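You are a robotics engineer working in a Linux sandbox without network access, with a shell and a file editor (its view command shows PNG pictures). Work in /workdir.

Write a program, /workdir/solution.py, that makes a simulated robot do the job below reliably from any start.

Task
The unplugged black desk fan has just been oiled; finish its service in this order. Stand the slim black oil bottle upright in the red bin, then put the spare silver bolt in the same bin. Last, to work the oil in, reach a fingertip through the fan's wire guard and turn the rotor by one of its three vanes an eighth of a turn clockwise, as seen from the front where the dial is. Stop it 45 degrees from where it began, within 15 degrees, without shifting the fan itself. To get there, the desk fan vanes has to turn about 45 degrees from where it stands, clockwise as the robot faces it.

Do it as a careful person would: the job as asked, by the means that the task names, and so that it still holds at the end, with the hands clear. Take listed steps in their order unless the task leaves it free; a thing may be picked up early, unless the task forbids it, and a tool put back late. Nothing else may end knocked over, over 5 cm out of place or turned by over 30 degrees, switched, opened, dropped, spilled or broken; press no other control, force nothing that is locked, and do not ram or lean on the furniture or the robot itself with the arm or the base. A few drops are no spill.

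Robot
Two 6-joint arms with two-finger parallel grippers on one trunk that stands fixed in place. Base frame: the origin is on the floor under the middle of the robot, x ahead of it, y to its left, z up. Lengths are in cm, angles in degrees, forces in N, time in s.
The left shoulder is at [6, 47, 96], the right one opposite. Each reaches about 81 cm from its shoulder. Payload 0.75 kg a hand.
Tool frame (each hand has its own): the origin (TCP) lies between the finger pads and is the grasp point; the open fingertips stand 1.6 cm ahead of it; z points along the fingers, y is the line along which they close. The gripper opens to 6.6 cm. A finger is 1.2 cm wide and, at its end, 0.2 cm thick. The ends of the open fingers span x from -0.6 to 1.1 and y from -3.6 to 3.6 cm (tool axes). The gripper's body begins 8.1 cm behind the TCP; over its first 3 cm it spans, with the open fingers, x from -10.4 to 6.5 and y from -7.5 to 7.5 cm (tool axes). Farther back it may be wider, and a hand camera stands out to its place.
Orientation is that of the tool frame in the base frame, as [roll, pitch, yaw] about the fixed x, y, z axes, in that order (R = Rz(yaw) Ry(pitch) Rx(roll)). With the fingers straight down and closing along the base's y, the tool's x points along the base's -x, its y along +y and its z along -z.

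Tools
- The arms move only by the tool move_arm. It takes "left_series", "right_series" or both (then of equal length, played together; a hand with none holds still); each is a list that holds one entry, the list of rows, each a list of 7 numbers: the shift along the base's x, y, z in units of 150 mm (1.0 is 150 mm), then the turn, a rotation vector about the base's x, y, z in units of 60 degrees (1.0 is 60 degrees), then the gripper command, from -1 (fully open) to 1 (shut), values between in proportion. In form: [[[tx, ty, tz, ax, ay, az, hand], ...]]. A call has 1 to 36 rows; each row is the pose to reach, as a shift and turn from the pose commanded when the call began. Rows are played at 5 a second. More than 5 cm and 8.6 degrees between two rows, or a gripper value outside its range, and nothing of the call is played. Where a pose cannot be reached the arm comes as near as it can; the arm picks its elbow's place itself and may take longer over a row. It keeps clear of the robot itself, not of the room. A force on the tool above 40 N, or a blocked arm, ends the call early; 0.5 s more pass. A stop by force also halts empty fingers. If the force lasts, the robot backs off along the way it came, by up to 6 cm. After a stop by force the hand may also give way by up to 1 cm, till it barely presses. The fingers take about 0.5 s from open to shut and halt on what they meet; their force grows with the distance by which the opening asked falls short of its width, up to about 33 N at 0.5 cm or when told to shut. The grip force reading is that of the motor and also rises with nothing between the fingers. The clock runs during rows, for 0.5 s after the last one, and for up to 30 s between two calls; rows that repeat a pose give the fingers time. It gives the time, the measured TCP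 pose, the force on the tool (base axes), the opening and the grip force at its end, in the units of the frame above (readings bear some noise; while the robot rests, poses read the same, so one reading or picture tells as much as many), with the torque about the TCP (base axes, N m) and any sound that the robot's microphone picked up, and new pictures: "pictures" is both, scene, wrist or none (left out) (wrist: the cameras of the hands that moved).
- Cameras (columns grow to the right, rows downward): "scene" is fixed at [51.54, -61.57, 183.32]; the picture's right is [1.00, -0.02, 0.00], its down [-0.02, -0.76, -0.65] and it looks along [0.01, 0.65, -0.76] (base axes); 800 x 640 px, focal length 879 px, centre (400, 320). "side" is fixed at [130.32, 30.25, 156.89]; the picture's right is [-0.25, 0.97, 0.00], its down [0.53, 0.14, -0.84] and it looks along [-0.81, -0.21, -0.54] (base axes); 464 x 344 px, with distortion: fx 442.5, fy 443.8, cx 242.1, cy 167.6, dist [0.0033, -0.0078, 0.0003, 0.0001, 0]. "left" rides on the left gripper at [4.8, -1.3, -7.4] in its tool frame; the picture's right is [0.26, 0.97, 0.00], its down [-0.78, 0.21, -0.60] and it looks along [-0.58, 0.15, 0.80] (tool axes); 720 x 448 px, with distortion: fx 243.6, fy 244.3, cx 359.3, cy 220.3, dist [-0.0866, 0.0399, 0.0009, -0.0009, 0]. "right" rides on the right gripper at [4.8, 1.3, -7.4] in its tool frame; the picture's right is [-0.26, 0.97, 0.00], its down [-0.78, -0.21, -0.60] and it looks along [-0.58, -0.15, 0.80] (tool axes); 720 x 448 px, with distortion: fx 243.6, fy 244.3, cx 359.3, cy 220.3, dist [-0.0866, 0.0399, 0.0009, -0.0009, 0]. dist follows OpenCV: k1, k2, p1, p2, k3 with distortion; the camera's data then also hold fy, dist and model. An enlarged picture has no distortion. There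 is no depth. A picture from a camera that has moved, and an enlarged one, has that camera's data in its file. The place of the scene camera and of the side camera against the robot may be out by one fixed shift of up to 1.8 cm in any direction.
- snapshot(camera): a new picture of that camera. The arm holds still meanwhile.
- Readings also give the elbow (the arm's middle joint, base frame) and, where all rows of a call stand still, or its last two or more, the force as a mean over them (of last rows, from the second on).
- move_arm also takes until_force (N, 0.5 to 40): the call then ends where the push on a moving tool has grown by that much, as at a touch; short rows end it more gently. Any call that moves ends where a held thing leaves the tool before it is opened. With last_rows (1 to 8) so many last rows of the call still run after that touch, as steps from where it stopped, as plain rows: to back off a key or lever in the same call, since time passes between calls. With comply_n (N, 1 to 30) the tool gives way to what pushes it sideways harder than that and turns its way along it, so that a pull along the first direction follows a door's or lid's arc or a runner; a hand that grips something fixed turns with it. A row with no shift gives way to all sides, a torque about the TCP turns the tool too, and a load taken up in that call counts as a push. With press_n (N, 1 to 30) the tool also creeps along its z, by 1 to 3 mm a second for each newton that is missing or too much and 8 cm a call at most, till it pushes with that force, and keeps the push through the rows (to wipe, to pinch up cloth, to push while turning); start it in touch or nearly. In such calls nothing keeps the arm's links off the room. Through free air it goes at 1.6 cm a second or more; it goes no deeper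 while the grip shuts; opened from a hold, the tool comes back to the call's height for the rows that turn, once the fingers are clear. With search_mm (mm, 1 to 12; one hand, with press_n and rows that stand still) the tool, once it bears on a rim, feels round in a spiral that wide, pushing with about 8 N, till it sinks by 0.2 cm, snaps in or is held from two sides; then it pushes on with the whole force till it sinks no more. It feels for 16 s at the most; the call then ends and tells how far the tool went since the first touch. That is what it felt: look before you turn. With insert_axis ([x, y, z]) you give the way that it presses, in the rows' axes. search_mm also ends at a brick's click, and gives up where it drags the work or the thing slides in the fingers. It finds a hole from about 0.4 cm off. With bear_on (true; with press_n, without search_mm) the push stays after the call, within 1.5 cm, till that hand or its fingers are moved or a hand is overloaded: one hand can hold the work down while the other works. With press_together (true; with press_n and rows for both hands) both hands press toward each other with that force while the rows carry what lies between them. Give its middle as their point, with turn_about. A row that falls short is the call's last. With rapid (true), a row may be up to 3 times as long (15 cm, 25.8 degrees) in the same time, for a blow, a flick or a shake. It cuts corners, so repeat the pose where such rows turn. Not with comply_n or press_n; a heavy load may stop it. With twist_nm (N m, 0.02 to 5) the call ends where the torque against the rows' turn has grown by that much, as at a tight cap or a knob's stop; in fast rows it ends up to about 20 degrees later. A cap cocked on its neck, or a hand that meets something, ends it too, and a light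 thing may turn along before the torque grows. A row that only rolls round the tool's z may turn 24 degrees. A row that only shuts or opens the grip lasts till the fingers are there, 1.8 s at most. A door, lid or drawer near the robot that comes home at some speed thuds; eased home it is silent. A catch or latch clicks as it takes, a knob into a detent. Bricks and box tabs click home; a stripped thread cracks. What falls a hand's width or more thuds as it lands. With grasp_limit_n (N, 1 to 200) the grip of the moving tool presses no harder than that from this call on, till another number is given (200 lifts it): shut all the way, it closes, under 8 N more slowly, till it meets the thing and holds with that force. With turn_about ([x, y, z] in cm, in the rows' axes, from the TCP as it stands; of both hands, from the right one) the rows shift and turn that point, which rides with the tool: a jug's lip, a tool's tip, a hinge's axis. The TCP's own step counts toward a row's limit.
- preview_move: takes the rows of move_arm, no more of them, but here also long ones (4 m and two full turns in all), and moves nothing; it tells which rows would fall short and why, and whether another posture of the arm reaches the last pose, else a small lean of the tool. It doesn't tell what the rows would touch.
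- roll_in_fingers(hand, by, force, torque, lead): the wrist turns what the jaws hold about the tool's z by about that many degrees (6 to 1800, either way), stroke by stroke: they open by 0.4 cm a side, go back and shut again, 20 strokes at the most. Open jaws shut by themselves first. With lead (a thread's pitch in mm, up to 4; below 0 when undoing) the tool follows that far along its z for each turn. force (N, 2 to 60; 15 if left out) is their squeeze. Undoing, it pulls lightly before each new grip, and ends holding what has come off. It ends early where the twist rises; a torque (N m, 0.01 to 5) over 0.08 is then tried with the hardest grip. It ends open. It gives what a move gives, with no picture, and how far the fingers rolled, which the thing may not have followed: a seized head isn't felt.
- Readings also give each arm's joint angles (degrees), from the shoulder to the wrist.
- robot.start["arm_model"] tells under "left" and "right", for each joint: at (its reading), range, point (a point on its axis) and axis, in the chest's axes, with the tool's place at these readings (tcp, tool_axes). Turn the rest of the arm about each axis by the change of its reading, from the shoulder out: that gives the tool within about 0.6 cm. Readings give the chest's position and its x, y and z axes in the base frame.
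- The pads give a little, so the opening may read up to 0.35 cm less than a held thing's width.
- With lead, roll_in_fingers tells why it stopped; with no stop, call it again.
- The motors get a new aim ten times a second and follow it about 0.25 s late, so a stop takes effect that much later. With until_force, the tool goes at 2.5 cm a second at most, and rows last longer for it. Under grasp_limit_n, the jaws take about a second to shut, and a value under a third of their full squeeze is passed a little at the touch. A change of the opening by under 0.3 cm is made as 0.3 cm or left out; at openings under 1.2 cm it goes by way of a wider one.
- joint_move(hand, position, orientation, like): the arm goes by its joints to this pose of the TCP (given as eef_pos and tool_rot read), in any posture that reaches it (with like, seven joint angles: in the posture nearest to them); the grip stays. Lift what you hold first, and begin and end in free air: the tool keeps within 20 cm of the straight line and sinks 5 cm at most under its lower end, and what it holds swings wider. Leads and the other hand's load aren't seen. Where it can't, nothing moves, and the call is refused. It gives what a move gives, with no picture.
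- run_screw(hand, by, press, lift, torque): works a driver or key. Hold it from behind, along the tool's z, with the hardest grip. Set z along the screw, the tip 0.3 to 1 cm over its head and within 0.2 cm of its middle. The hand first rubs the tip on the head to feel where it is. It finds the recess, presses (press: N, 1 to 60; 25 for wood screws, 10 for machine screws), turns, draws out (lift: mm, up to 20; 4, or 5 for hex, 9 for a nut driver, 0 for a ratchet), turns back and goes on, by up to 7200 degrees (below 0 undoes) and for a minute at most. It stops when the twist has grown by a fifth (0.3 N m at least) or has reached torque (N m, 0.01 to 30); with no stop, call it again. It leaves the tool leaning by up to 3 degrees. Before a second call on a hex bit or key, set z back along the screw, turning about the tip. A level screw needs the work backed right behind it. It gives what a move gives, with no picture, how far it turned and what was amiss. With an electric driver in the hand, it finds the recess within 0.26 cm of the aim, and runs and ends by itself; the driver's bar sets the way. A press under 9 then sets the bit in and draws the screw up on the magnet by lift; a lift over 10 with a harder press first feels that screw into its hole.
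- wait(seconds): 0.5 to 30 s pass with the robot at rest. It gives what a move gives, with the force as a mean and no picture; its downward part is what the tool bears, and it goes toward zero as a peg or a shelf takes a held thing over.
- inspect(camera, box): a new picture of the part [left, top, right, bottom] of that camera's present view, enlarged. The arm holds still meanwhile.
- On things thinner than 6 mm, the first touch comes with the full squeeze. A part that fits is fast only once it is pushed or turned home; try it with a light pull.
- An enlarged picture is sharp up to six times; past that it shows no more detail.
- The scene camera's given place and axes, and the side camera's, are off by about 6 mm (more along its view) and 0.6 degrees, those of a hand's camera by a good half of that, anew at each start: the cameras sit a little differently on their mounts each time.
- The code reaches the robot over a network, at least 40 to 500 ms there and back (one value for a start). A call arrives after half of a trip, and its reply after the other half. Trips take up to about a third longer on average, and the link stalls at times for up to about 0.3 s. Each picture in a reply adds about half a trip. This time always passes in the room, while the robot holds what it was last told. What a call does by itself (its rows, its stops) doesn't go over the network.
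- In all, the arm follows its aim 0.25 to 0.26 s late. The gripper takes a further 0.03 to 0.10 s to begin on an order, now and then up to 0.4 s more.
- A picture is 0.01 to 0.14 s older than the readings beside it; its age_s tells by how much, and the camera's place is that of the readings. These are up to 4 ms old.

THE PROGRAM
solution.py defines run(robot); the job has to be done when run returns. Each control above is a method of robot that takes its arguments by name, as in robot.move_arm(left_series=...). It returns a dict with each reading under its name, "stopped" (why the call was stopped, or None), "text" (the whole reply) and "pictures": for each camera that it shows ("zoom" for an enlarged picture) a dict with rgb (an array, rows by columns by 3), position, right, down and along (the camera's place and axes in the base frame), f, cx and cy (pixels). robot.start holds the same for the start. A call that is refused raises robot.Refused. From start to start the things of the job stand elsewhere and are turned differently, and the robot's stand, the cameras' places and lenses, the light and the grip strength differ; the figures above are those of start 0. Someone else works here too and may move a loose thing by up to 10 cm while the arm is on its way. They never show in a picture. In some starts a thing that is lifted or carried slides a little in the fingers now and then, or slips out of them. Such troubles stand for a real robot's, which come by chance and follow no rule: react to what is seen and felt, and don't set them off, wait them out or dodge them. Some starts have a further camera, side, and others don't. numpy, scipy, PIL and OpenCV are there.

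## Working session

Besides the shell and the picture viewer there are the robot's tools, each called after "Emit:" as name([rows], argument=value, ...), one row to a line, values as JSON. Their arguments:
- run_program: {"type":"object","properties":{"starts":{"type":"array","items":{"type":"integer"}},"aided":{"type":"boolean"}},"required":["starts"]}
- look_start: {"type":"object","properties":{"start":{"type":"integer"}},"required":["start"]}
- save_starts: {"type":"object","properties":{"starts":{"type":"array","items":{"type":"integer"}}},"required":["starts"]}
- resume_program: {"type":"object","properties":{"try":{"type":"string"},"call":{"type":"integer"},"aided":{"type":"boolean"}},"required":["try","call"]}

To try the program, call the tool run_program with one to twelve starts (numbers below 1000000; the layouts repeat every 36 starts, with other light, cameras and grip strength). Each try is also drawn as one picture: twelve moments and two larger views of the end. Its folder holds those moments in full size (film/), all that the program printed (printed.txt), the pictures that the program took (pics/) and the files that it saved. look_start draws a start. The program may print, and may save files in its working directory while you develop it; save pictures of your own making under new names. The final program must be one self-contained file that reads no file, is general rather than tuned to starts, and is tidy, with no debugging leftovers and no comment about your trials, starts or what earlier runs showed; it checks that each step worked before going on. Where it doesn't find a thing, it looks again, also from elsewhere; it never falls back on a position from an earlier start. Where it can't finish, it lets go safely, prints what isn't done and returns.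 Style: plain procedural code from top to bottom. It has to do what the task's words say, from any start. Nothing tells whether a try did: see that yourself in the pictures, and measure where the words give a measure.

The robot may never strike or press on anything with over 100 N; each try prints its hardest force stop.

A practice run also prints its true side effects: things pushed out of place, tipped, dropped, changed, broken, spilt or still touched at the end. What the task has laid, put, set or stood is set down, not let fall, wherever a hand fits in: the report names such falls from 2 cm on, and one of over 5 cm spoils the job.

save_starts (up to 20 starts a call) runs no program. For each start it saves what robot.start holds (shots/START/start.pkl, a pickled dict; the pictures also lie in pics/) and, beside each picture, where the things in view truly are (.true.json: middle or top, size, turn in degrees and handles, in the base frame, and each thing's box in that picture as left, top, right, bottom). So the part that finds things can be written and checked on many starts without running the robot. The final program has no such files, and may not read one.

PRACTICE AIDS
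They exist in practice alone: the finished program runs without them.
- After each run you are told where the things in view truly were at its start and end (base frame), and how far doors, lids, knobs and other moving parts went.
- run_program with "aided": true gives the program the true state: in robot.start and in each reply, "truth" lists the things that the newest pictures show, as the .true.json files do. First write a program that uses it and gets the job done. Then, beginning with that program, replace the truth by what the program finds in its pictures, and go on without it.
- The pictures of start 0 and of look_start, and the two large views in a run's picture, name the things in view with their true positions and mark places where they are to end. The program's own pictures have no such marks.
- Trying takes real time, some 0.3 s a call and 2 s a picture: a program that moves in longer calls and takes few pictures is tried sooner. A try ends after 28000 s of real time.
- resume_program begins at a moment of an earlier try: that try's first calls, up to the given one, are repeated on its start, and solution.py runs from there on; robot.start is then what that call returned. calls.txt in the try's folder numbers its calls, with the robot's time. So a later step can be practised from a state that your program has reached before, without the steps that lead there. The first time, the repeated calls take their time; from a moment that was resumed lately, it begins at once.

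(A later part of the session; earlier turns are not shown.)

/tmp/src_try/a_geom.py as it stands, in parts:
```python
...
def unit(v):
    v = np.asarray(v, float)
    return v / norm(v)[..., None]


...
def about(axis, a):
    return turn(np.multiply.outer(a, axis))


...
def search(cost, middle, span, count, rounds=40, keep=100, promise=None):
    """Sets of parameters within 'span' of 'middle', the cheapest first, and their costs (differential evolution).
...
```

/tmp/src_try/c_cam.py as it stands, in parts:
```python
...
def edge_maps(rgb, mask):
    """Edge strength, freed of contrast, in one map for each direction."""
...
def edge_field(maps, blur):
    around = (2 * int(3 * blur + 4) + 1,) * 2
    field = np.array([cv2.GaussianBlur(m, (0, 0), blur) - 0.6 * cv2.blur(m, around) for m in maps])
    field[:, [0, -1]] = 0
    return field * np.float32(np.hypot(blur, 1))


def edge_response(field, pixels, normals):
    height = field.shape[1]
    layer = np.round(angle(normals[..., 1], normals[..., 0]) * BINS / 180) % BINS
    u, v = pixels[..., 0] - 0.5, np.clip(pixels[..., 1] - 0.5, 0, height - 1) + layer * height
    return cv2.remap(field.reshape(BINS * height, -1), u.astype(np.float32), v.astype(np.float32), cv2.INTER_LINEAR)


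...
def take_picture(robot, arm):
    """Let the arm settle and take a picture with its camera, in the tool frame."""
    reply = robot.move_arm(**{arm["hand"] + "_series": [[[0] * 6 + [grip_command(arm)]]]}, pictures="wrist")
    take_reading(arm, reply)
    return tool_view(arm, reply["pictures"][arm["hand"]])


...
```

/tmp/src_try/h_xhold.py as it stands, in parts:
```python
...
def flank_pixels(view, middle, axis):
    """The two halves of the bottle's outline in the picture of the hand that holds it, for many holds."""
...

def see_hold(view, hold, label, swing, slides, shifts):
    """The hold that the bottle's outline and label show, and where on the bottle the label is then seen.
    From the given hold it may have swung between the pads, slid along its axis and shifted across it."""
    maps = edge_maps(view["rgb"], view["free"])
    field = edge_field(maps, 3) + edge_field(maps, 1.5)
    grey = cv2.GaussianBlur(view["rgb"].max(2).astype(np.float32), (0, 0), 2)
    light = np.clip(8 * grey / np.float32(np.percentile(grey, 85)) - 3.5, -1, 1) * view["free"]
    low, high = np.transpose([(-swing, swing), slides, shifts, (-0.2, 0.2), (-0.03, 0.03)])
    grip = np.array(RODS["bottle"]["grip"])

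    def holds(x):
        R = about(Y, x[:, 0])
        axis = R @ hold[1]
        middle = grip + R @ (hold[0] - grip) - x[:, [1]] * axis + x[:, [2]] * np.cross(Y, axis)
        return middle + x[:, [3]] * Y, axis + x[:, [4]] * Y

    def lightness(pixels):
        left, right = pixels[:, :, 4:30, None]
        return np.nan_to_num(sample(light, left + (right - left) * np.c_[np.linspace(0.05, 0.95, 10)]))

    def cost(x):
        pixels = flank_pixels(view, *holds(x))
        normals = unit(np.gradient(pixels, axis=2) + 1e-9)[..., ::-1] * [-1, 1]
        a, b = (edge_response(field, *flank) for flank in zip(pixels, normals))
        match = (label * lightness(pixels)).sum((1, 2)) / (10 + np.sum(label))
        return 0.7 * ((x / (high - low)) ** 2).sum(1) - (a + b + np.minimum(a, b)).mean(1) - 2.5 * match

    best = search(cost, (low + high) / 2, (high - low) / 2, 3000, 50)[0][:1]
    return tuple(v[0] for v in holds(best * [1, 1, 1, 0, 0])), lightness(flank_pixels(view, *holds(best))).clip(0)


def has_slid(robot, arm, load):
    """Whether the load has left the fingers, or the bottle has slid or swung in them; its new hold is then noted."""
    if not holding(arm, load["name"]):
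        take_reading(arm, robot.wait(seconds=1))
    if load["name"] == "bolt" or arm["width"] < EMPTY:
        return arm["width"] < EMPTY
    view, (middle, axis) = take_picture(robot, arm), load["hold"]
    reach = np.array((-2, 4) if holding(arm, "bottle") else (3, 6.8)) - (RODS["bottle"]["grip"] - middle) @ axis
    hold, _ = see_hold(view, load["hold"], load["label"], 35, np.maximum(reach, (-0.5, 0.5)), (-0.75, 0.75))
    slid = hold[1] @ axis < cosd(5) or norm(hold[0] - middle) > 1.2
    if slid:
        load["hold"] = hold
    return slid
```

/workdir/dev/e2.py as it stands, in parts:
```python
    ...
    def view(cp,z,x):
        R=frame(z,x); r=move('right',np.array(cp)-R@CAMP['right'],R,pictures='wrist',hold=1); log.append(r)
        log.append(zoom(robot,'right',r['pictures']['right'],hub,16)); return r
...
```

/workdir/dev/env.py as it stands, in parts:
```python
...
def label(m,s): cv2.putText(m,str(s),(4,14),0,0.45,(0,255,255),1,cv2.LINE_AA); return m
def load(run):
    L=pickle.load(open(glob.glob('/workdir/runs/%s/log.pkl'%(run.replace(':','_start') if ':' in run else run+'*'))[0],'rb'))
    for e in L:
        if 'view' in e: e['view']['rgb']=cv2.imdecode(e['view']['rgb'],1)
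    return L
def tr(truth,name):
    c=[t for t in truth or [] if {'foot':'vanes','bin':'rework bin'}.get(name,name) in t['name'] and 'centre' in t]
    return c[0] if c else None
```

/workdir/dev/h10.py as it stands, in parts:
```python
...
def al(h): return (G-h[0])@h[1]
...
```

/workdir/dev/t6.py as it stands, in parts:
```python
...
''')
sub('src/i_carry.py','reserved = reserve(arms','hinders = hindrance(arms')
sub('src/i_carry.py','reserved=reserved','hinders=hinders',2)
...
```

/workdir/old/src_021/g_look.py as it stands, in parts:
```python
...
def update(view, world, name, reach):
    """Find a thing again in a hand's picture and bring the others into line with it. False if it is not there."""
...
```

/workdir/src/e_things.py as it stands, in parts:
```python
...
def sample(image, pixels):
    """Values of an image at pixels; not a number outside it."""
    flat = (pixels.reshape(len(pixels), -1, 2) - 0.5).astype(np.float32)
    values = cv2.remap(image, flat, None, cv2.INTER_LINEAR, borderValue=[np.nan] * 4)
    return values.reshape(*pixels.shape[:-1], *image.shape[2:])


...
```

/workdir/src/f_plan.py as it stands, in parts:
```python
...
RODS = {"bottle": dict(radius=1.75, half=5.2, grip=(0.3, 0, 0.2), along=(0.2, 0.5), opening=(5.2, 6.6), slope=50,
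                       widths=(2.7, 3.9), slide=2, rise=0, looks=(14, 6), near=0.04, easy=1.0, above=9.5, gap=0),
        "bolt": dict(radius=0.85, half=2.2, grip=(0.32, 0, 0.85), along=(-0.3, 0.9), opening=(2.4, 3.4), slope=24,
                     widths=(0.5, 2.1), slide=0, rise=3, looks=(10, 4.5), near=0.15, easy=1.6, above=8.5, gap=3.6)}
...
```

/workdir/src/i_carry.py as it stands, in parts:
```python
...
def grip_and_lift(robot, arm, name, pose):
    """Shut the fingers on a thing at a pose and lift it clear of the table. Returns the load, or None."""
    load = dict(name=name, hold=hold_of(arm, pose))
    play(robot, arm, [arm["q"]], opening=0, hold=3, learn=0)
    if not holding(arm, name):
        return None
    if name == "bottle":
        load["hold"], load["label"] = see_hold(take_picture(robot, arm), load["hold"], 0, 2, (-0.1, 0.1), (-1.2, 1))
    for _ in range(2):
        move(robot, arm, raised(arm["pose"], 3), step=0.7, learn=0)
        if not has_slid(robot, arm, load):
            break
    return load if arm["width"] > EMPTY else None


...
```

```bash
cd /workdir; rm -rf /tmp/src_try; cp -r src /tmp/src_try; python3 - <<'E'
p='/tmp/src_try/h_xhold.py'; s=open(p).read()
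s=s.replace('''        match = (label * lightness(pixels)).sum((1, 2)) / (10 + np.sum(label))
        return 0.7 * ((x / (high - low)) ** 2).sum(1) - (a + b + np.minimum(a, b)).mean(1) - 2.5 * match
''','''        seen = lightness(pixels)
        match = 2.5 * (label * seen).sum((1, 2)) / (10 + label.sum()) - STRAY * (dark * seen.clip(0)).mean((1, 2))
        return 0.7 * ((x / (high - low)) ** 2).sum(1) - (a + b + np.minimum(a, b)).mean(1) - match
''')
s=s.replace('def see_hold(view, hold, label,','def see_hold(view, hold, shades,')
s=s.replace('''    grip = np.array(RODS["bottle"]["grip"])
''','''    grip, label, dark = np.array(RODS["bottle"]["grip"]), np.maximum(shades, 0), np.maximum(-shades, 0)
''')
s=s.replace('lightness(flank_pixels(view, *holds(best))).clip(0)','lightness(flank_pixels(view, *holds(best)))')
open(p,'w').write(s)
E
cd dev; ls /tmp/laden*.pkl; cat > t48.py <<'E'
import h10, env
from env import *
G=h10.G; al=h10.al
P=list(h10.PAIRS)
for f in sorted(glob.glob('/workdir/runs/039_*/log.pkl')+glob.glob('/workdir/runs/040_*/log.pkl')):
    n=f.split('/')[-2]
    for e in pickle.load(open(f,'rb')):
        if e['tag']!='hold': continue
        e['view']['rgb']=cv2.imdecode(e['view']['rgb'],1); e['s']=int(n[9:])
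        if e['first']: P.append((e,[]))
        else: P[-1][1].append(e)
refs=[see_hold.__globals__.update(STRAY=0) or see_hold(r['view'],r['hold'],0,2,(-.1,.1),(-1.2,1)) for r,_ in P]
for w in eval(sys.argv[1]):
    see_hold.__globals__['STRAY']=w; out=[]; T_=[]; Z_=[]
    for (ref,E),(h,pat) in zip(P,refs):
        for e in E[:4]:
            g,_=see_hold(e['view'],h,pat,35,np.maximum(np.array((-2,4) if e['w']>2.7 else (3,6.8))-al(h),(-.5,.5)),(-.75,.75))
            p,R=e['arms'][e['hand']]['pose']; T=tr(e['truth'],'bottle')
            if T is None: continue
            dt=np.degrees(np.arccos((R@g[1])[2].clip(-1,1)))-T['tilt']; dz=(p+R@g[0])[2]-T['centre'][2]; T_.append(dt); Z_.append(dz)
            if abs(dt)>4.5 or abs(dz)>1: out.append('%d/%d:%.0f,%.1f'%(e['s'],e['call'],dt,dz))
    print(w,'n',len(T_),'med %.2f %.2f rms %.2f'%(np.median(np.abs(T_)),np.median(np.abs(Z_)),np.sqrt(np.mean(np.square(T_)))),*out,flush=True)
E
export SRC=/tmp/src_try; (timeout 560 python3 t48.py "[0,10]" > /tmp/a.txt 2>&1 &); timeout 560 python3 t48.py "[4,20]" > /tmp/b.txt 2>&1; sleep 5; cat /tmp/a.txt /tmp/b.txt
```

```text
/tmp/laden.pkl
/tmp/laden2.pkl
/tmp/laden3.pkl
0 n 112 med 0.78 0.17 rms 2.32 35/38:5,0.4 35/40:-6,0.4 35/42:7,0.5 14/44:-6,0.5 26/42:-5,-0.2 2037/94:16,0.4
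4 n 112 med 0.69 0.16 rms 2.33 35/38:5,0.4 35/40:-6,0.4 35/42:7,0.5 14/44:-6,0.5 26/42:-5,-0.2 2037/94:16,0.4
20 n 112 med 0.70 0.16 rms 2.07 35/44:8,0.5 35/38:5,0.4 35/40:-6,0.4 35/42:7,0.5 35/73:8,0.1 14/44:-6,0.5 26/42:-5,-0.2
```

```bash
cd /workdir/dev; cat /tmp/a.txt; sed -i 's/match = 2.5 \* (label/match = LABEL * (label/' /tmp/src_try/h_xhold.py; sed -i "s/update(STRAY=0)/update(STRAY=0,LABEL=0)/; s/see_hold.__globals__\['STRAY'\]=w;/see_hold.__globals__.update(LABEL=w[0],STRAY=w[1]);/" t48.py; export SRC=/tmp/src_try; nohup python3 t48.py "[(1.5,10),(1,10),(0,10)]" > /tmp/a2.txt 2>&1 & nohup python3 t48.py "[(1.5,5),(2,14),(1,5)]" > /tmp/b2.txt 2>&1 & sleep 575; cat /tmp/a2.txt /tmp/b2.txt
```

```text
0 n 112 med 0.78 0.17 rms 2.32 35/38:5,0.4 35/40:-6,0.4 35/42:7,0.5 14/44:-6,0.5 26/42:-5,-0.2 2037/94:16,0.4
10 n 112 med 0.69 0.16 rms 1.80 35/38:5,0.4 35/40:-6,0.4 35/42:7,0.5 35/73:5,0.5 34/42:5,0.1 14/44:-6,0.5 26/42:-5,-0.2
(1.5, 10) n 112 med 0.69 0.16 rms 1.96 35/44:8,0.5 35/38:5,0.4 35/40:-6,0.4 35/42:7,0.5 35/73:5,0.5 14/44:-6,0.5 26/42:-5,-0.2
(1, 10) n 112 med 0.73 0.17 rms 2.83 35/42:17,-0.3 35/44:16,0.0 35/38:5,0.4 35/40:-6,0.4 35/42:7,0.5 35/73:5,0.5 71/38:2,1.2 14/44:-6,0.5 26/42:-5,-0.2
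(0, 10) n 112 med 0.87 0.17 rms 4.53 35/42:17,-0.1 35/44:15,-0.1 35/48:-21,-0.1 35/75:-23,-0.2 35/38:5,0.3 35/40:-6,0.5 35/42:7,0.5 35/73:21,-1.0 71/38:2,1.2 34/40:-5,0.3 14/44:-6,0.5 26/42:-5,-0.2 2037/102:5,0.5 2339/43:5,-0.4
(1.5, 5) n 112 med 0.71 0.16 rms 1.82 35/38:5,0.4 35/40:-6,0.4 35/42:7,0.5 14/44:-6,0.5 26/42:-5,-0.2
(2, 14) n 112 med 0.74 0.16 rms 2.00 35/44:8,0.5 35/38:5,0.4 35/40:-6,0.4 35/42:7,0.5 35/73:5,0.5 14/44:-6,0.5 26/42:-5,-0.2
(1, 5) n 112 med 0.73 0.17 rms 2.54 35/42:17,-0.3 35/44:8,0.5 35/38:6,0.4 35/40:-6,0.4 35/42:7,0.5 71/38:2,1.2 14/44:-6,0.5 26/42:-5,-0.2
```

```bash
cd /workdir; python3 - <<'E'
p='src/h_xhold.py'; s=open(p).read()
old=s[s.index('def see_hold('):s.index('def has_slid(')]
new='''def see_hold(view, hold, shades, swing, slides, shifts):
    """The hold that fits the bottle's outline and its known shades (label 1, black -1), and the shades then seen.
    From the given hold it may have swung between the pads, slid along its axis and shifted across it."""
    maps = edge_maps(view["rgb"], view["free"])
    field = edge_field(maps, 3) + edge_field(maps, 1.5)
    grey = cv2.GaussianBlur(view["rgb"].max(2).astype(np.float32), (0, 0), 2)
    light = np.clip(8 * grey / np.float32(np.percentile(grey, 85)) - 3.5, -1, 1) * view["free"]
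    low, high = np.transpose([(-swing, swing), slides, shifts, (-0.2, 0.2), (-0.03, 0.03)])
    grip, label, black = np.array(RODS["bottle"]["grip"]), np.maximum(shades, 0), np.maximum(-shades, 0)

    def holds(x):
        R = about(Y, x[:, 0])
        axis = R @ hold[1]
        middle = grip + R @ (hold[0] - grip) - x[:, [1]] * axis + x[:, [2]] * np.cross(Y, axis)
        return middle + x[:, [3]] * Y, axis + x[:, [4]] * Y

    def lightness(pixels):
        left, right = pixels[:, :, 4:30, None]
        return np.nan_to_num(sample(light, left + (right - left) * np.c_[np.linspace(0.05, 0.95, 10)]))

    def cost(x):
        pixels = flank_pixels(view, *holds(x))
        normals = unit(np.gradient(pixels, axis=2) + 1e-9)[..., ::-1] * [-1, 1]
        a, b = (edge_response(field, *flank) for flank in zip(pixels, normals))
        seen = lightness(pixels)
        match = 2.2 * (label * seen).sum((1, 2)) / (10 + label.sum()) - 8 * (black * seen.clip(0)).mean((1, 2))
        return 0.7 * ((x / (high - low)) ** 2).sum(1) - (a + b + np.minimum(a, b)).mean(1) - match

    best = search(cost, (low + high) / 2, (high - low) / 2, 3000, 50)[0][:1]
    return tuple(v[0] for v in holds(best * [1, 1, 1, 0, 0])), lightness(flank_pixels(view, *holds(best)))


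'''
s=s.replace(old,new).replace('load["label"]','load["shades"]'); open(p,'w').write(s)
p='src/i_carry.py'; s=open(p).read()
s=s.replace('''        load["hold"], load["label"] = see_hold(take_picture(robot, arm), load["hold"], 0, 2, (-0.1, 0.1), (-1.2, 1))
''','''        load["hold"], load["shades"] = see_hold(take_picture(robot, arm), load["hold"], 0, 2, (-0.1, 0.1), (-1.2, 1))
''')
open(p,'w').write(s)
E
python3 dev/lint.py; grep -n '"label"' src/*.py; cd dev; unset SRC; timeout 500 python3 t48.py "[(0,0)]"
```

```text
undefined set()
unused ['run']
lines 1440 long []
(0, 0) n 112 med 0.69 0.16 rms 1.79 35/38:5,0.4 35/40:-6,0.5 35/42:7,0.5 14/44:-6,0.5 26/42:-5,-0.2
```

```bash
cd /workdir; for s in 2201 2224 2247 2270 2293 2316 2339 2362; do echo "== $s"; grep -E "PICK|PUT|STOP|SOUND|still .* False|FACE|find .* None" runs/040_start$s/trace.txt | cut -c1-110 | sed 's/array//; s/  */ /g'; grep -E "hold later" runs/040_start$s/trace.txt | awk '{printf "turn %s (tilt %s true %s); ", $10,$16,$18} END{print ""}'; done
```

```text
== 2201
[41 203s] PICK bottle right (([1. , 0. , 0.4]), 'ax -157') w 3.17
[81 253s] PUT bottle [62.4 1.8 91.8] w 5.18
[106 321s] PICK bolt right > (([ 0.7, -0. , 0.8]), 'ax 4') w 0.83
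[126 353s] PUT bolt [52.2 -7.3 85.9] w 2.45
[149 423s] PICK bolt left (([ 0.9, -0. , 1.8]), 'ax 40') w 0.83
[183 465s] PUT bolt [59.7 7.1 86.3] w 2.45
[191 507s] FACE [ 69.9 -24.4 111.4] [ 0. -0.6 0.8] vane 1.0 true -0.0
[237 582s] FACE [ 69.9 -24.4 111.4] [-1.4 -0.3 0.8] vane -40.0 true 40.8
turn 0.7 (tilt 0 true 1); turn 0.0 (tilt 1 true 1); 
== 2224
[41 207s] PICK bottle right > (([ 0., 0., -0.]), 'ax -141') w 3.24
[60 239s] PUT bottle [54.2 0. 91.5] w 5.24
[76 299s] PICK bottle left (([0.7, 0. , 0.8]), 'ax -145') w 3.27
[115 345s] PUT bottle [67.8 19.2 92. ] w 5.18
[138 409s] PICK bolt right > (([-0.3, 0. , 1.2]), 'ax -12') w 0.84
[158 442s] PUT bolt [53.5 3.4 85.9] w 2.43
[168 493s] still bolt False [53.8 4.1 85.8] d[-0.2 4.9 -0.1] moved [0. 0. 0.] -0.08
[171 498s] PICK bolt left None w 3.38
[194 561s] PICK bolt left (([ 0.3, -0. , 1.5]), 'ax -38') w 0.84
[230 602s] PUT bolt [62.2 21.8 86.7] w 2.43
[238 644s] FACE [ 69.7 -20.2 111.5] [ 0.4 -1.7 0.2] vane 0.0 true -0.0
[284 716s] FACE [ 69.6 -20.3 111.5] [-1.8 -0.3 0.6] vane -42.0 true 43.0
turn -0.6 (tilt 1 true 0); turn -0.7 (tilt 1 true 0); turn -1.5 (tilt 1 true 1); turn -2.4 (tilt 2 true 1); 
== 2247
[41 206s] PICK bottle right > (([-0.1, 0. , 0.3]), 'ax -143') w 3.28
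[63 243s] PUT bottle [54.2 0.1 91.4] w 5.18
[79 304s] PICK bottle left (([0.7, 0. , 0.6]), 'ax -140') w 3.28
[117 350s] PUT bottle [62. 9.9 91.8] w 5.15
[127 402s] still bolt False [ 51.2 -17.2 85.8] d[-5. -8.4 -0.1] moved [0. 0. 0.] -0.08
[130 407s] PICK bolt right > None w 3.38
[152 469s] PICK bolt right > (([0.1, 0. , 1.3]), 'ax -22') w 0.83
[173 502s] PUT bolt [52.9 2.1 86.1] w 2.41
[197 567s] PICK bolt left (([0. , 0. , 1.3]), 'ax 152') w 0.83
[227 606s] PUT bolt [66.3 15. 88.6] w 2.45
[234 640s] FACE [ 69.3 -15.2 111.5] [0.8 0.1 0. ] vane 0.0 true -0.0
[280 716s] FACE [ 69.2 -15.3 111.5] [-0.5 0.1 0.3] vane -41.0 true 41.2
turn 0.1 (tilt 1 true 1); turn -1.6 (tilt 2 true 0); turn 1.0 (tilt 0 true 1); turn -0.8 (tilt 1 true 1); 
== 2270
[41 202s] PICK bottle right > (([ 0.3, 0. , -0.2]), 'ax -142') w 3.14
[62 240s] PUT bottle [54.1 -0.2 91.5] w 5.22
[78 300s] PICK bottle left (([0.8, 0. , 0.6]), 'ax -146') w 3.12
[117 348s] PUT bottle [59.5 12.2 91.8] w 5.22
[141 413s] PICK bolt right > (([1.5, 0. , 1.1]), 'ax 11') w 0.83
[162 446s] PUT bolt [53.3 2.7 86. ] w 2.43
[185 509s] PICK bolt left (([-0.2, -0. , 1.6]), 'ax 151') w 0.83
[219 553s] PUT bolt [65.2 19.8 86.1] w 2.43
[227 597s] FACE [ 69.4 -20.6 111.5] [ 0.6 -0.5 -0.4] vane 0.0 true -0.0
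[273 670s] FACE [ 69.3 -20.6 111.5] [-0.3 -0.4 -0.7] vane -43.0 true 43.6
turn -0.6 (tilt 1 true 1); turn -1.5 (tilt 1 true 1); turn -1.2 (tilt 1 true 0); turn -0.4 (tilt 0 true 1); 
== 2293
[39 203s] PICK bottle left (([0.7, 0. , 0.9]), 'ax -146') w 3.28
[79 254s] PUT bottle [62.3 4.3 92. ] w 5.18
[103 319s] PICK bolt right > (([-0.6, -0. , 1.5]), 'ax 153') w 0.83
[124 352s] PUT bolt [52.9 -1.7 86.1] w 2.43
[147 419s] PICK bolt left (([ 0.9, -0. , 1.7]), 'ax 33') w 0.85
[182 464s] PUT bolt [62. 13.9 88.3] w 2.43
[190 510s] FACE [ 69.3 -20.8 111.5] [ 1.1 -0.5 -0.8] vane 0.0 true -0.0
[236 583s] FACE [ 69.2 -20.8 111.5] [-1.2 -0.7 -0.6] vane -41.0 true 41.7
turn -0.1 (tilt 0 true 0); turn -0.4 (tilt 0 true 0); 
== 2316
[41 218s] PICK bottle left (([3. , 0. , 2.5]), 'ax -129') w 3.21
[80 276s] PUT bottle [61.1 14.6 92. ] w 5.19
[104 349s] PICK bolt right > (([-0.1, 0. , 1. ]), 'ax -13') w 0.96
[105 361s] STOP stopped in row 1 (right hand): the held thing left the tool; the commanded pose is now the mea
[106 362s] PUT bolt None w 0.0
[130 436s] PICK bolt right > conf (([-0.2, 0. , 1. ]), 'ax -15') w 0.84
[151 474s] PUT bolt [53.4 3.4 86. ] w 2.46
[175 546s] PICK bolt left (([0.1, 0. , 1.4]), 'ax -29') w 0.84
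[209 598s] PUT bolt [66.3 22.8 86.5] w 2.46
[217 647s] FACE [ 69.3 -20.5 111.4] [-0. -0.4 0. ] vane 0.0 true -0.0
[263 735s] FACE [ 69.3 -20.4 111.4] [ 0.1 -0.3 0.1] vane -43.0 true 44.1
turn 10.2 (tilt 10 true 10); turn -3.0 (tilt 6 true 7); turn -0.9 (tilt 0 true 2); 
== 2339
[39 202s] PICK bottle left (([ 1., 0., -0.]), 'ax -149') w 3.05
[78 250s] PUT bottle [69.1 17.6 92.1] w 5.15
[101 314s] PICK bolt right > (([ 1.4, -0. , 1.2]), 'ax 14') w 0.85
[122 345s] PUT bolt [53.4 3.7 85.9] w 2.42
[144 408s] PICK bolt left (([0. , 0. , 1.5]), 'ax -29') w 0.85
[180 450s] PUT bolt [64.1 17.1 86.2] w 2.45
[187 486s] FACE [ 69.8 -15.8 111.5] [-0.6 -1. -0.7] vane 0.0 true -0.0
[233 558s] FACE [ 69.9 -15.8 111.6] [-0.4 -0.5 0.1] vane -42.0 true 41.9
turn 0.3 (tilt 0 true 0); turn -0.9 (tilt 1 true 0); 
== 2362
[39 205s] PICK bottle left (([ 0.4, 0. , -0.1]), 'ax -147') w 3.19
[78 254s] PUT bottle [63.5 20.2 91.9] w 5.17
[88 304s] still bolt False [ 57.3 -25.9 85.8] d[ 6.3 5.9 -0.1] moved [0. 0. 0.] -0.11
[91 310s] PICK bolt right > None w 3.41
[97 321s] find bottle None -0.13 0.09 -0.01 -0.13
[121 463s] PICK bolt right > (([-0.5, -0. , 0.9]), 'ax 173') w 0.85
[143 495s] PUT bolt [53.5 1.6 85.9] w 2.43
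[149 507s] find bottle None 0.13 0.05 0.12 0.05
[172 633s] PICK bolt left (([-0.4, -0. , 1.7]), 'ax 152') w 0.85
[208 676s] PUT bolt [57.1 20. 86.7] w 2.43
[216 716s] FACE [ 69.7 -20.3 111.5] [ 1. -0.5 -0.1] vane 0.0 true -0.0
[262 788s] FACE [ 69.6 -20.3 111.5] [-0.7 -0.3 -0.1] vane -49.0 true 49.0
turn -0.3 (tilt 0 true 1); turn -1.9 (tilt 1 true 1); 
```

```bash
cd /workdir && cat mk.sh && ls src old runs | head -120 && wc -l src/* && python3 dev/lint.py
```

```text
#!/bin/bash
# builds solution.py; with an argument, appends that dev file
cd /workdir; cat src/[a-z]_*.py $@ > solution.py; python3 -m py_compile solution.py && wc -l solution.py
old:
solution_033.py
src_021
src_023
src_024
src_027
src_029
src_030
src_032
src_033
src_039
src_040

runs:
002_start1
003_start1
004_start1
005_start1
006_start12
007_start12
008_start12
009_start12
010_start12
011_start12
012_start12
013_start12
014_start12
015_start12
016_start0
016_start13
016_start3
016_start5
017_start0
018_start0
019_start0
019_start3
019_start5
020_start0
020_start36
020_start72
021_start0
021_start10
021_start13
021_start19
021_start3
021_start5
022_start0
022_start10
022_start3
023_start0
023_start10
023_start13
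023_start19
023_start3
023_start5
024_start1
024_start13
024_start2
024_start3
024_start4
024_start6
024_start7
024_start8
025_start8
026_start8
027_start120
027_start158
027_start195
027_start232
027_start269
027_start306
027_start324
027_start365
027_start406
027_start45
027_start451
027_start83
028_start0
028_start12
028_start14
028_start18
029_start123
029_start158
029_start160
029_start194
029_start197
029_start234
029_start264
029_start269
029_start299
029_start306
029_start360
029_start81
030_start20
030_start21
030_start22
030_start23
030_start24
030_start25
030_start26
030_start27
030_start28
030_start29
031_start21
032_start21
032_start44
032_start49
032_start50
032_start56
032_start57
032_start62
032_start65
033_start1013
033_start30
033_start31
033_start32
033_start33
033_start34
033_start35
033_start4321
  103 src/a_geom.py
  112 src/b_arm.py
  131 src/c_cam.py
   69 src/d_fan.py
  167 src/e_things.py
  244 src/f_plan.py
  142 src/g_look.py
   71 src/h_true.py
   79 src/h_xhold.py
  179 src/i_carry.py
  107 src/j_rotor.py
   36 src/z_run.py
 1440 total
undefined set()
unused ['run']
lines 1440 long []
```

```bash
cd /workdir && cat src/a_geom.py src/b_arm.py src/c_cam.py
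```

```text
"""Finish the service of the desk fan: bottle into the bin, bolt into the bin, rotor turned by 45 degrees.

Lengths are in cm and angles in degrees. A pose is a pair (position, rotation matrix).
"""
import cv2
import numpy as np
from scipy.interpolate import RegularGridInterpolator
from scipy.optimize import least_squares
from scipy.spatial.transform import Rotation

X, Y, Z = np.eye(3)
OPEN, EMPTY = 6.6, 0.5  # The widest opening, and the one below which the fingers hold nothing.


class Trouble(Exception):
    """A step cannot be finished."""


# ---------------------------------------------------------------- geometry

def norm(v):
    return np.linalg.norm(v, axis=-1)


def unit(v):
    v = np.asarray(v, float)
    return v / norm(v)[..., None]


def sind(a):
    return np.sin(np.radians(a))


def cosd(a):
    return np.cos(np.radians(a))


def angle(y, x):
    return np.degrees(np.arctan2(y, x))


def wrap(a, period=360):
    return (a + period / 2) % period - period / 2


def turn(vector):
    """Rotation matrices of rotation vectors."""
    vector = np.asarray(vector, float)
    return Rotation.from_rotvec(vector.reshape(-1, 3), degrees=True).as_matrix().reshape(*vector.shape, 3)


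def about(axis, a):
    return turn(np.multiply.outer(a, axis))


def turn_vector(R):
    return Rotation.from_matrix(R).as_rotvec(degrees=True)


def heading(a):
    return np.stack([cosd(a), sind(a), 0 * np.asarray(a)], -1)


def segment(a, b, count):
    """Points along a straight edge, and its direction at each."""
    a, b = np.array(a, float), np.array(b, float)
    return a + (np.arange(count)[:, None] + 0.5) / count * (b - a), np.tile(unit(b - a), (count, 1))


def joined(parts):
    return [np.concatenate(column) for column in zip(*parts)]


def placed(points, p, R):
    """Points of a thing's own frame at one or many poses."""
    return points @ np.swapaxes(R, -1, -2) + p[..., None, :]


def raised(pose, up):
    return pose[0] + np.multiply.outer(up, Z), pose[1]


def search(cost, middle, span, count, rounds=40, keep=100, promise=None):
    """Sets of parameters within 'span' of 'middle', the cheapest first, and their costs (differential evolution).
    With a quick measure of 'promise', it begins from the best of ten times as many guesses."""
    random = np.random.default_rng(0)
    low, high = np.subtract(middle, span), np.add(middle, span)
    x = random.uniform(low, high, (10 * count if promise else count, len(low)))
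    if promise:
        x = x[np.argsort(-np.concatenate([promise(x[k:k + 10000]) for k in range(0, len(x), 10000)]))[:count]]
    x[0] = middle
    costs = np.concatenate([cost(x[k:k + 1000]) for k in range(0, count, 1000)])
    for _ in range(rounds):
        order = np.argsort(costs)[:keep]
        x, costs = x[order], costs[order]
        leader, a, b = (x[random.integers(top, size=len(x))] for top in (15, len(x), len(x)))
        trial = np.clip(x + random.uniform(0.3, 0.9, (len(x), 1)) * (leader - x + a - b), low, high)
        trial_costs = cost(trial)
        better = trial_costs < costs
        x[better], costs[better] = trial[better], trial_costs[better]
    return x[np.argsort(costs)], np.sort(costs)


# ---------------------------------------------------------------- arms

def make_arm(start, hand):
    """An arm's dimensions and its state. 'offset' and 'shift' make the readings of its joints and of its place true;
    'lag' is how far each joint rests from its aim after rising and after falling."""
    model = start["arm_model"][hand]
    point = np.array(model["point"])
    upper = point[3] - point[1]
    sign = np.sign(model["axis"][0][2])
    signs = np.array([sign, 1, 1, sign, 1, sign])
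    arm = dict(hand=hand, shoulder=point[1] + start["chest position"], upper=norm(upper),
               fore=norm(point[5] - point[3]), tool=norm(model["tcp"] - point[5]),
               crank=angle(np.hypot(*upper[:2]) * np.sign(upper[0]), upper[2]) - model["at"][1],
               limits=np.sort(np.delete(model["range"], 2, 0) * signs[:, None]).T,
               offset=np.zeros(6), shift=np.zeros(3),
               lag=np.array([[-0.16, 0, 0.2, -0.2, 0.05, -0.22], [0.16, 2.3, 1.25, 0.2, 0.55, 0.22]]),
               way=np.zeros(6), opening=start[hand + "_width"])
    take_reading(arm, start)
    arm["aim"] = arm["q"]
    return arm


def take_reading(arm, reply):
    keys = "_eef_pos", "_tool_rot", "_joint angles", "_width"
    p, rotation, joints, arm["width"] = (reply[arm["hand"] + key] for key in keys)
    R = Rotation.from_euler("xyz", rotation, degrees=True).as_matrix()
    arm["q"] = inverse(arm, p + arm["shift"], R, 1 if joints[5] > 0 else -1) + arm["offset"]
    arm["pose"] = linkage(arm, arm["q"])[2:]


def linkage(arm, q):
    """Elbow, wrist, tool point and tool rotation at joint angles q."""
    waist = about(Z, q[..., 0])
    fore = waist @ about(Y, q[..., 1] + q[..., 2])
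    elbow = arm["shoulder"] + arm["upper"] * (waist @ about(Y, q[..., 1] + arm["crank"]))[..., 2]
    wrist = elbow + arm["fore"] * fore[..., 2]
    R = fore @ about(Z, q[..., 3]) @ about(Y, q[..., 4]) @ about(Z, q[..., 5])
    return elbow, wrist, wrist + arm["tool"] * R[..., 2], R


def inverse(arm, p, R, branch=1):
    """Joint angles for tool poses, elbow up. Beyond reach the elbow comes out bent the wrong way."""
    d = p - arm["tool"] * R[..., 2] - arm["shoulder"]
    a, b = arm["upper"], arm["fore"]
    short = ((a + b) ** 2 - norm(d) ** 2) / (2 * a * b)
    bend = np.sign(short) * np.degrees(np.arccos(np.maximum(1 - np.abs(short), -1)))
    waist = angle(d[..., 1], d[..., 0])
    lean = angle(norm(d[..., :2]), d[..., 2]) - angle(b * sind(bend), a + b * cosd(bend))
    W = np.swapaxes(about(Z, waist) @ about(Y, lean + bend), -1, -2) @ R
    return np.stack([waist, lean - arm["crank"], bend + arm["crank"],
                     angle(branch * W[..., 1, 2], branch * W[..., 0, 2]),
                     branch * np.degrees(np.arccos(np.clip(W[..., 2, 2], -1, 1))),
                     angle(branch * W[..., 2, 1], -branch * W[..., 2, 0])], -1)


def joint_margin(arm, q):
    """Degrees left to the joint limits, to a straight elbow and to a straight wrist."""
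    q = q - arm["offset"]
    to_limit = np.minimum(q - arm["limits"][0], arm["limits"][1] - q).min(-1) - 4
    return np.minimum(to_limit, np.minimum(q[..., 2] - arm["crank"] - 26, q[..., 4] - 10))


def grip_command(arm):
    return float(np.clip(1 - 2 * arm["opening"] / OPEN, -1, 1))


def play(robot, arm, path, opening=None, hold=0, learn=0.7, ease=False):
    """Run through a list of joint angles, aiming past each joint's dead band so that the tool gets there."""
    hand, before = arm["hand"], arm["q"]
    arm["opening"] = arm["opening"] if opening is None else opening
    aims, way, last = [arm["aim"]], np.zeros(6), arm["q"]
    lag = arm["lag"].mean(0) if ease else arm["q"] - arm["aim"]
    for q in path:
        moves = np.abs(q - last) > 0.04
        way = np.where(moves, np.sign(q - last), way)
        lag = np.where(way > 0, arm["lag"][0], np.where(way < 0, arm["lag"][1], lag))
        last = np.where(moves, q, last)
        _, _, p, R = linkage(arm, np.array([aims[-1], last - lag]))
        count = int(max(norm(p[1] - p[0]) / 4, norm(turn_vector(R[1] @ R[0].T)) / 7.5)) + 1
        aims += list(np.linspace(aims[-1], last - lag, count + 1)[1:])
    aims += [aims[-1]] * hold
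    for first in range(0, len(aims) - 1, 36):
        _, _, p, R = linkage(arm, np.array(aims[first:first + 37]) - arm["offset"])
        grip = np.full(len(p) - 1, grip_command(arm))
        rows = np.column_stack([(p[1:] - p[0]) / 15, turn_vector(R[1:] @ R[0].T) / 60, grip])
        reply = robot.move_arm(**{hand + "_series": [rows.tolist()]})
        take_reading(arm, reply)
        if reply["stopped"] or "out of reach" in reply["text"]:
            arm["aim"], arm["way"] = arm["q"] - arm["lag"].mean(0), np.zeros(6)
            return False
    arm["aim"] = aims[-1]
    miss = np.clip(arm["q"] - last, -1.5, 1.5) * np.abs(way)
    reversed_nearby = (way * arm["way"] < 0) & (np.abs(arm["q"] - before).max() < 6)
    arm["lag"] += learn * miss * [(way > 0) | ~reversed_nearby, (way < 0) | ~reversed_nearby]
    arm["lag"][1] = np.maximum(arm["lag"][1], arm["lag"][0] + 0.1)
    arm["way"] = np.where(way != 0, way, arm["way"])
    return True


def straight(arm, start, goal, step):
    """Joint angles along the straight way between two tool poses."""
    shift, swing = goal[0] - start[0], turn_vector(goal[1] @ start[1].T)
    count = int(max(norm(shift) / step, norm(swing) / (2.5 * step))) + 1
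    share = np.arange(1, count + 1)[:, None] / count
    return inverse(arm, start[0] + share * shift, turn(share * swing) @ start[1])


def move(robot, arm, goal, step=2.0, **options):
    """Go straight to a tool pose. Friction alone can cause a stop by force, so the move is taken up once more."""
    return any(play(robot, arm, straight(arm, arm["pose"], goal, step), **options) for _ in range(2))


# ---------------------------------------------------------------- cameras and edge fitting

AXES = ("right", "down", "along")
BINS = 12


def project(picture, points):
    d = np.asarray(points, float) - picture["position"]
    depth = np.maximum(d @ picture["along"], 0.3)
    x, y = d @ picture["right"] / depth, d @ picture["down"] / depth
    k1, k2, p1, p2, _ = picture.get("dist", np.zeros(5))
    r = np.minimum(x * x + y * y, 4)
    radial = 1 + k1 * r + k2 * r * r
    x, y = x * radial + 2 * p1 * x * y + p2 * (r + 2 * x * x), y * radial + p1 * (r + 2 * y * y) + 2 * p2 * x * y
    return np.stack([picture["f"] * x + picture["cx"], picture.get("fy", picture["f"]) * y + picture["cy"]], -1)


def carried(camera, p, R):
    """The camera after its frame has been turned by R and shifted by p."""
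    return {**camera, "position": R @ camera["position"] + p, **{k: R @ camera[k] for k in AXES}}


def edge_maps(rgb, mask):
    """Edge strength, freed of contrast, in one map for each direction."""
    image = cv2.GaussianBlur(np.sqrt(rgb.astype(np.float32) + 4), (0, 0), 0.7)
    gx, gy = cv2.Sobel(image, -1, 1, 0) / 8, cv2.Sobel(image, -1, 0, 1) / 8
    xx, yy, xy = (gx * gx).mean(2), (gy * gy).mean(2), (gx * gy).mean(2)
    energy = xx + yy + 1e-9
    strength = mask * energy / (cv2.GaussianBlur(energy, (0, 0), 2.5) + 4 * np.percentile(energy, 20) + 0.002)
    return [(strength * (0.5 + 0.5 * ((xx - yy) * cosd(a) + 2 * xy * sind(a)) / energy) ** 6).astype(np.float32)
            for a in np.arange(BINS) * 360 / BINS]


def edge_field(maps, blur):
    around = (2 * int(3 * blur + 4) + 1,) * 2
    field = np.array([cv2.GaussianBlur(m, (0, 0), blur) - 0.6 * cv2.blur(m, around) for m in maps])
    field[:, [0, -1]] = 0
    return field * np.float32(np.hypot(blur, 1))


def edge_response(field, pixels, normals):
    height = field.shape[1]
    layer = np.round(angle(normals[..., 1], normals[..., 0]) * BINS / 180) % BINS
    u, v = pixels[..., 0] - 0.5, np.clip(pixels[..., 1] - 0.5, 0, height - 1) + layer * height
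    return cv2.remap(field.reshape(BINS * height, -1), u.astype(np.float32), v.astype(np.float32), cv2.INTER_LINEAR)


def edge_pixels(picture, points, tangents):
    pixels = project(picture, points)
    along = unit(project(picture, points + 0.01 * tangents) - pixels + 1e-12)
    return pixels, along[..., ::-1] * [-1, 1]


def fit_edges(picture, model, spread, blurs, starts=100, mask=1):
    """Parameters, near zero by 'spread', that lay model(parameters) = (points, tangents, weights) on the edges."""
    spread, size = np.array(spread, float), len(spread)
    trials = np.random.default_rng(0).normal(size=(starts, size))
    trials[0] = best = np.zeros(size)
    maps = edge_maps(picture["rgb"], mask)
    for blur in blurs:
        field = edge_field(maps, blur)
        points, tangents, weights = model(best * spread)
        pixels, normals = edge_pixels(picture, points, tangents)
        slope = np.stack([100 * (project(picture, model((best + 0.01 * e) * spread)[0]) - pixels)
                          for e in np.eye(size)], -1)
        across = np.einsum("pk,pkn->pn", normals, slope)
        products = (across[:, :, None] * across[:, None]).reshape(len(points), -1)
        prior = weights.sum() / 300
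        for _ in range(10):
            places = pixels + ((trials - best) @ slope.reshape(-1, size).T).reshape(len(trials), -1, 2)
            here, ahead, behind = [weights * edge_response(field, places + k * normals, normals)
                                   for k in (0, 0.5, -0.5)]
            curvature = ((np.maximum(here, 0) + 0.03 * weights) @ products).reshape(-1, size, size) / (blur * blur + 1)
            pull = (ahead - behind) @ across - prior * trials
            trials = trials + np.linalg.solve(curvature + prior * np.eye(size), pull[..., None])[..., 0]
        scores = here.sum(1) - 0.5 * prior * (trials ** 2).sum(1)
        trials = trials[np.argsort(-scores)[:max(3, len(trials) // 3)]]
        best = trials[0]
    return best * spread, scores.max() / weights.sum()


# ---------------------------------------------------------------- hand cameras

FINGER_EDGES = [((0.86, 0, 1.62), (-0.11, 0, 1.6), 12), ((0.86, 0.18, 1.62), (1.72, 2.08, -2.7), 30),
                ((-0.11, -0.02, 1.6), (-2.4, 0.62, -4.68), 30), ((0.24, 0.17, -0.13), (-1.69, 0.7, -5.52), 15),
                ((-1.69, 0.7, -5.52), (0.29, 0.73, -5.51), 10), ((0.24, 0.17, -0.13), (0.82, 0.49, -3.2), 10)]
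FINGER_HULLS = [[(1, -0.2, 1.8), (-0.3, -0.2, 1.8), (1, 0.3, 1.8), (-2.8, 0.4, -5.5), (2.1, 2.7, -3.7),
                 (2.1, 0.5, -3.7), (-2, 3, -5.5)],
                [(2.1, 2.7, -3.7), (2.1, 0.5, -3.7), (3.3, 0.6, -4.6), (3.3, 3, -4.6), (3.3, 0.6, -6), (2.5, 3, -6),
                 (-2.8, 0.4, -5.5), (-2, 3, -6)]]


def find_mount(arm, picture):
    """Find the hand camera's true place on the tool from the fingers in its picture."""
    p, R = arm["pose"]
    camera = carried(picture, -R.T @ p, R.T)
    points, tangents = joined([segment(*edge) for edge in FINGER_EDGES])
    points = points + Y * arm["width"] / 2
    points, tangents = [np.r_[v, v * [1, -1, 1]] for v in (points, tangents)]
    eye = camera["position"]

    def model(x):
        return (points - eye) @ turn(x[:3]).T + eye + x[3:], tangents, np.ones(len(points))

    x, _ = fit_edges(camera, model, [0.35, 0.35, 0.35, 0.4, 0.3, 0.45], (8, 4, 2, 1))
    back = turn(-x[:3])
    arm["mount"] = {"position": eye - back @ x[3:], **{k: back @ camera[k] for k in AXES}}


def tool_view(arm, picture):
    """A hand camera's picture with its true place on the tool, and a mask of what the fingers leave free."""
    view = {**picture, **arm["mount"], "free": np.ones(picture["rgb"].shape[:2], np.uint8)}
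    for hull in FINGER_HULLS:
        for side in (-1, 1):
            outline = project(view, (hull + Y * arm["width"] / 2) * [1, side, 1])
            cv2.fillConvexPoly(view["free"], cv2.convexHull(outline.astype(np.int32)), 0)
    return view


def take_picture(robot, arm):
    """Let the arm settle and take a picture with its camera, in the tool frame."""
    reply = robot.move_arm(**{arm["hand"] + "_series": [[[0] * 6 + [grip_command(arm)]]]}, pictures="wrist")
    take_reading(arm, reply)
    return tool_view(arm, reply["pictures"][arm["hand"]])


def look(robot, arm):
    view = take_picture(robot, arm)
    return carried(view, *arm["pose"])
```

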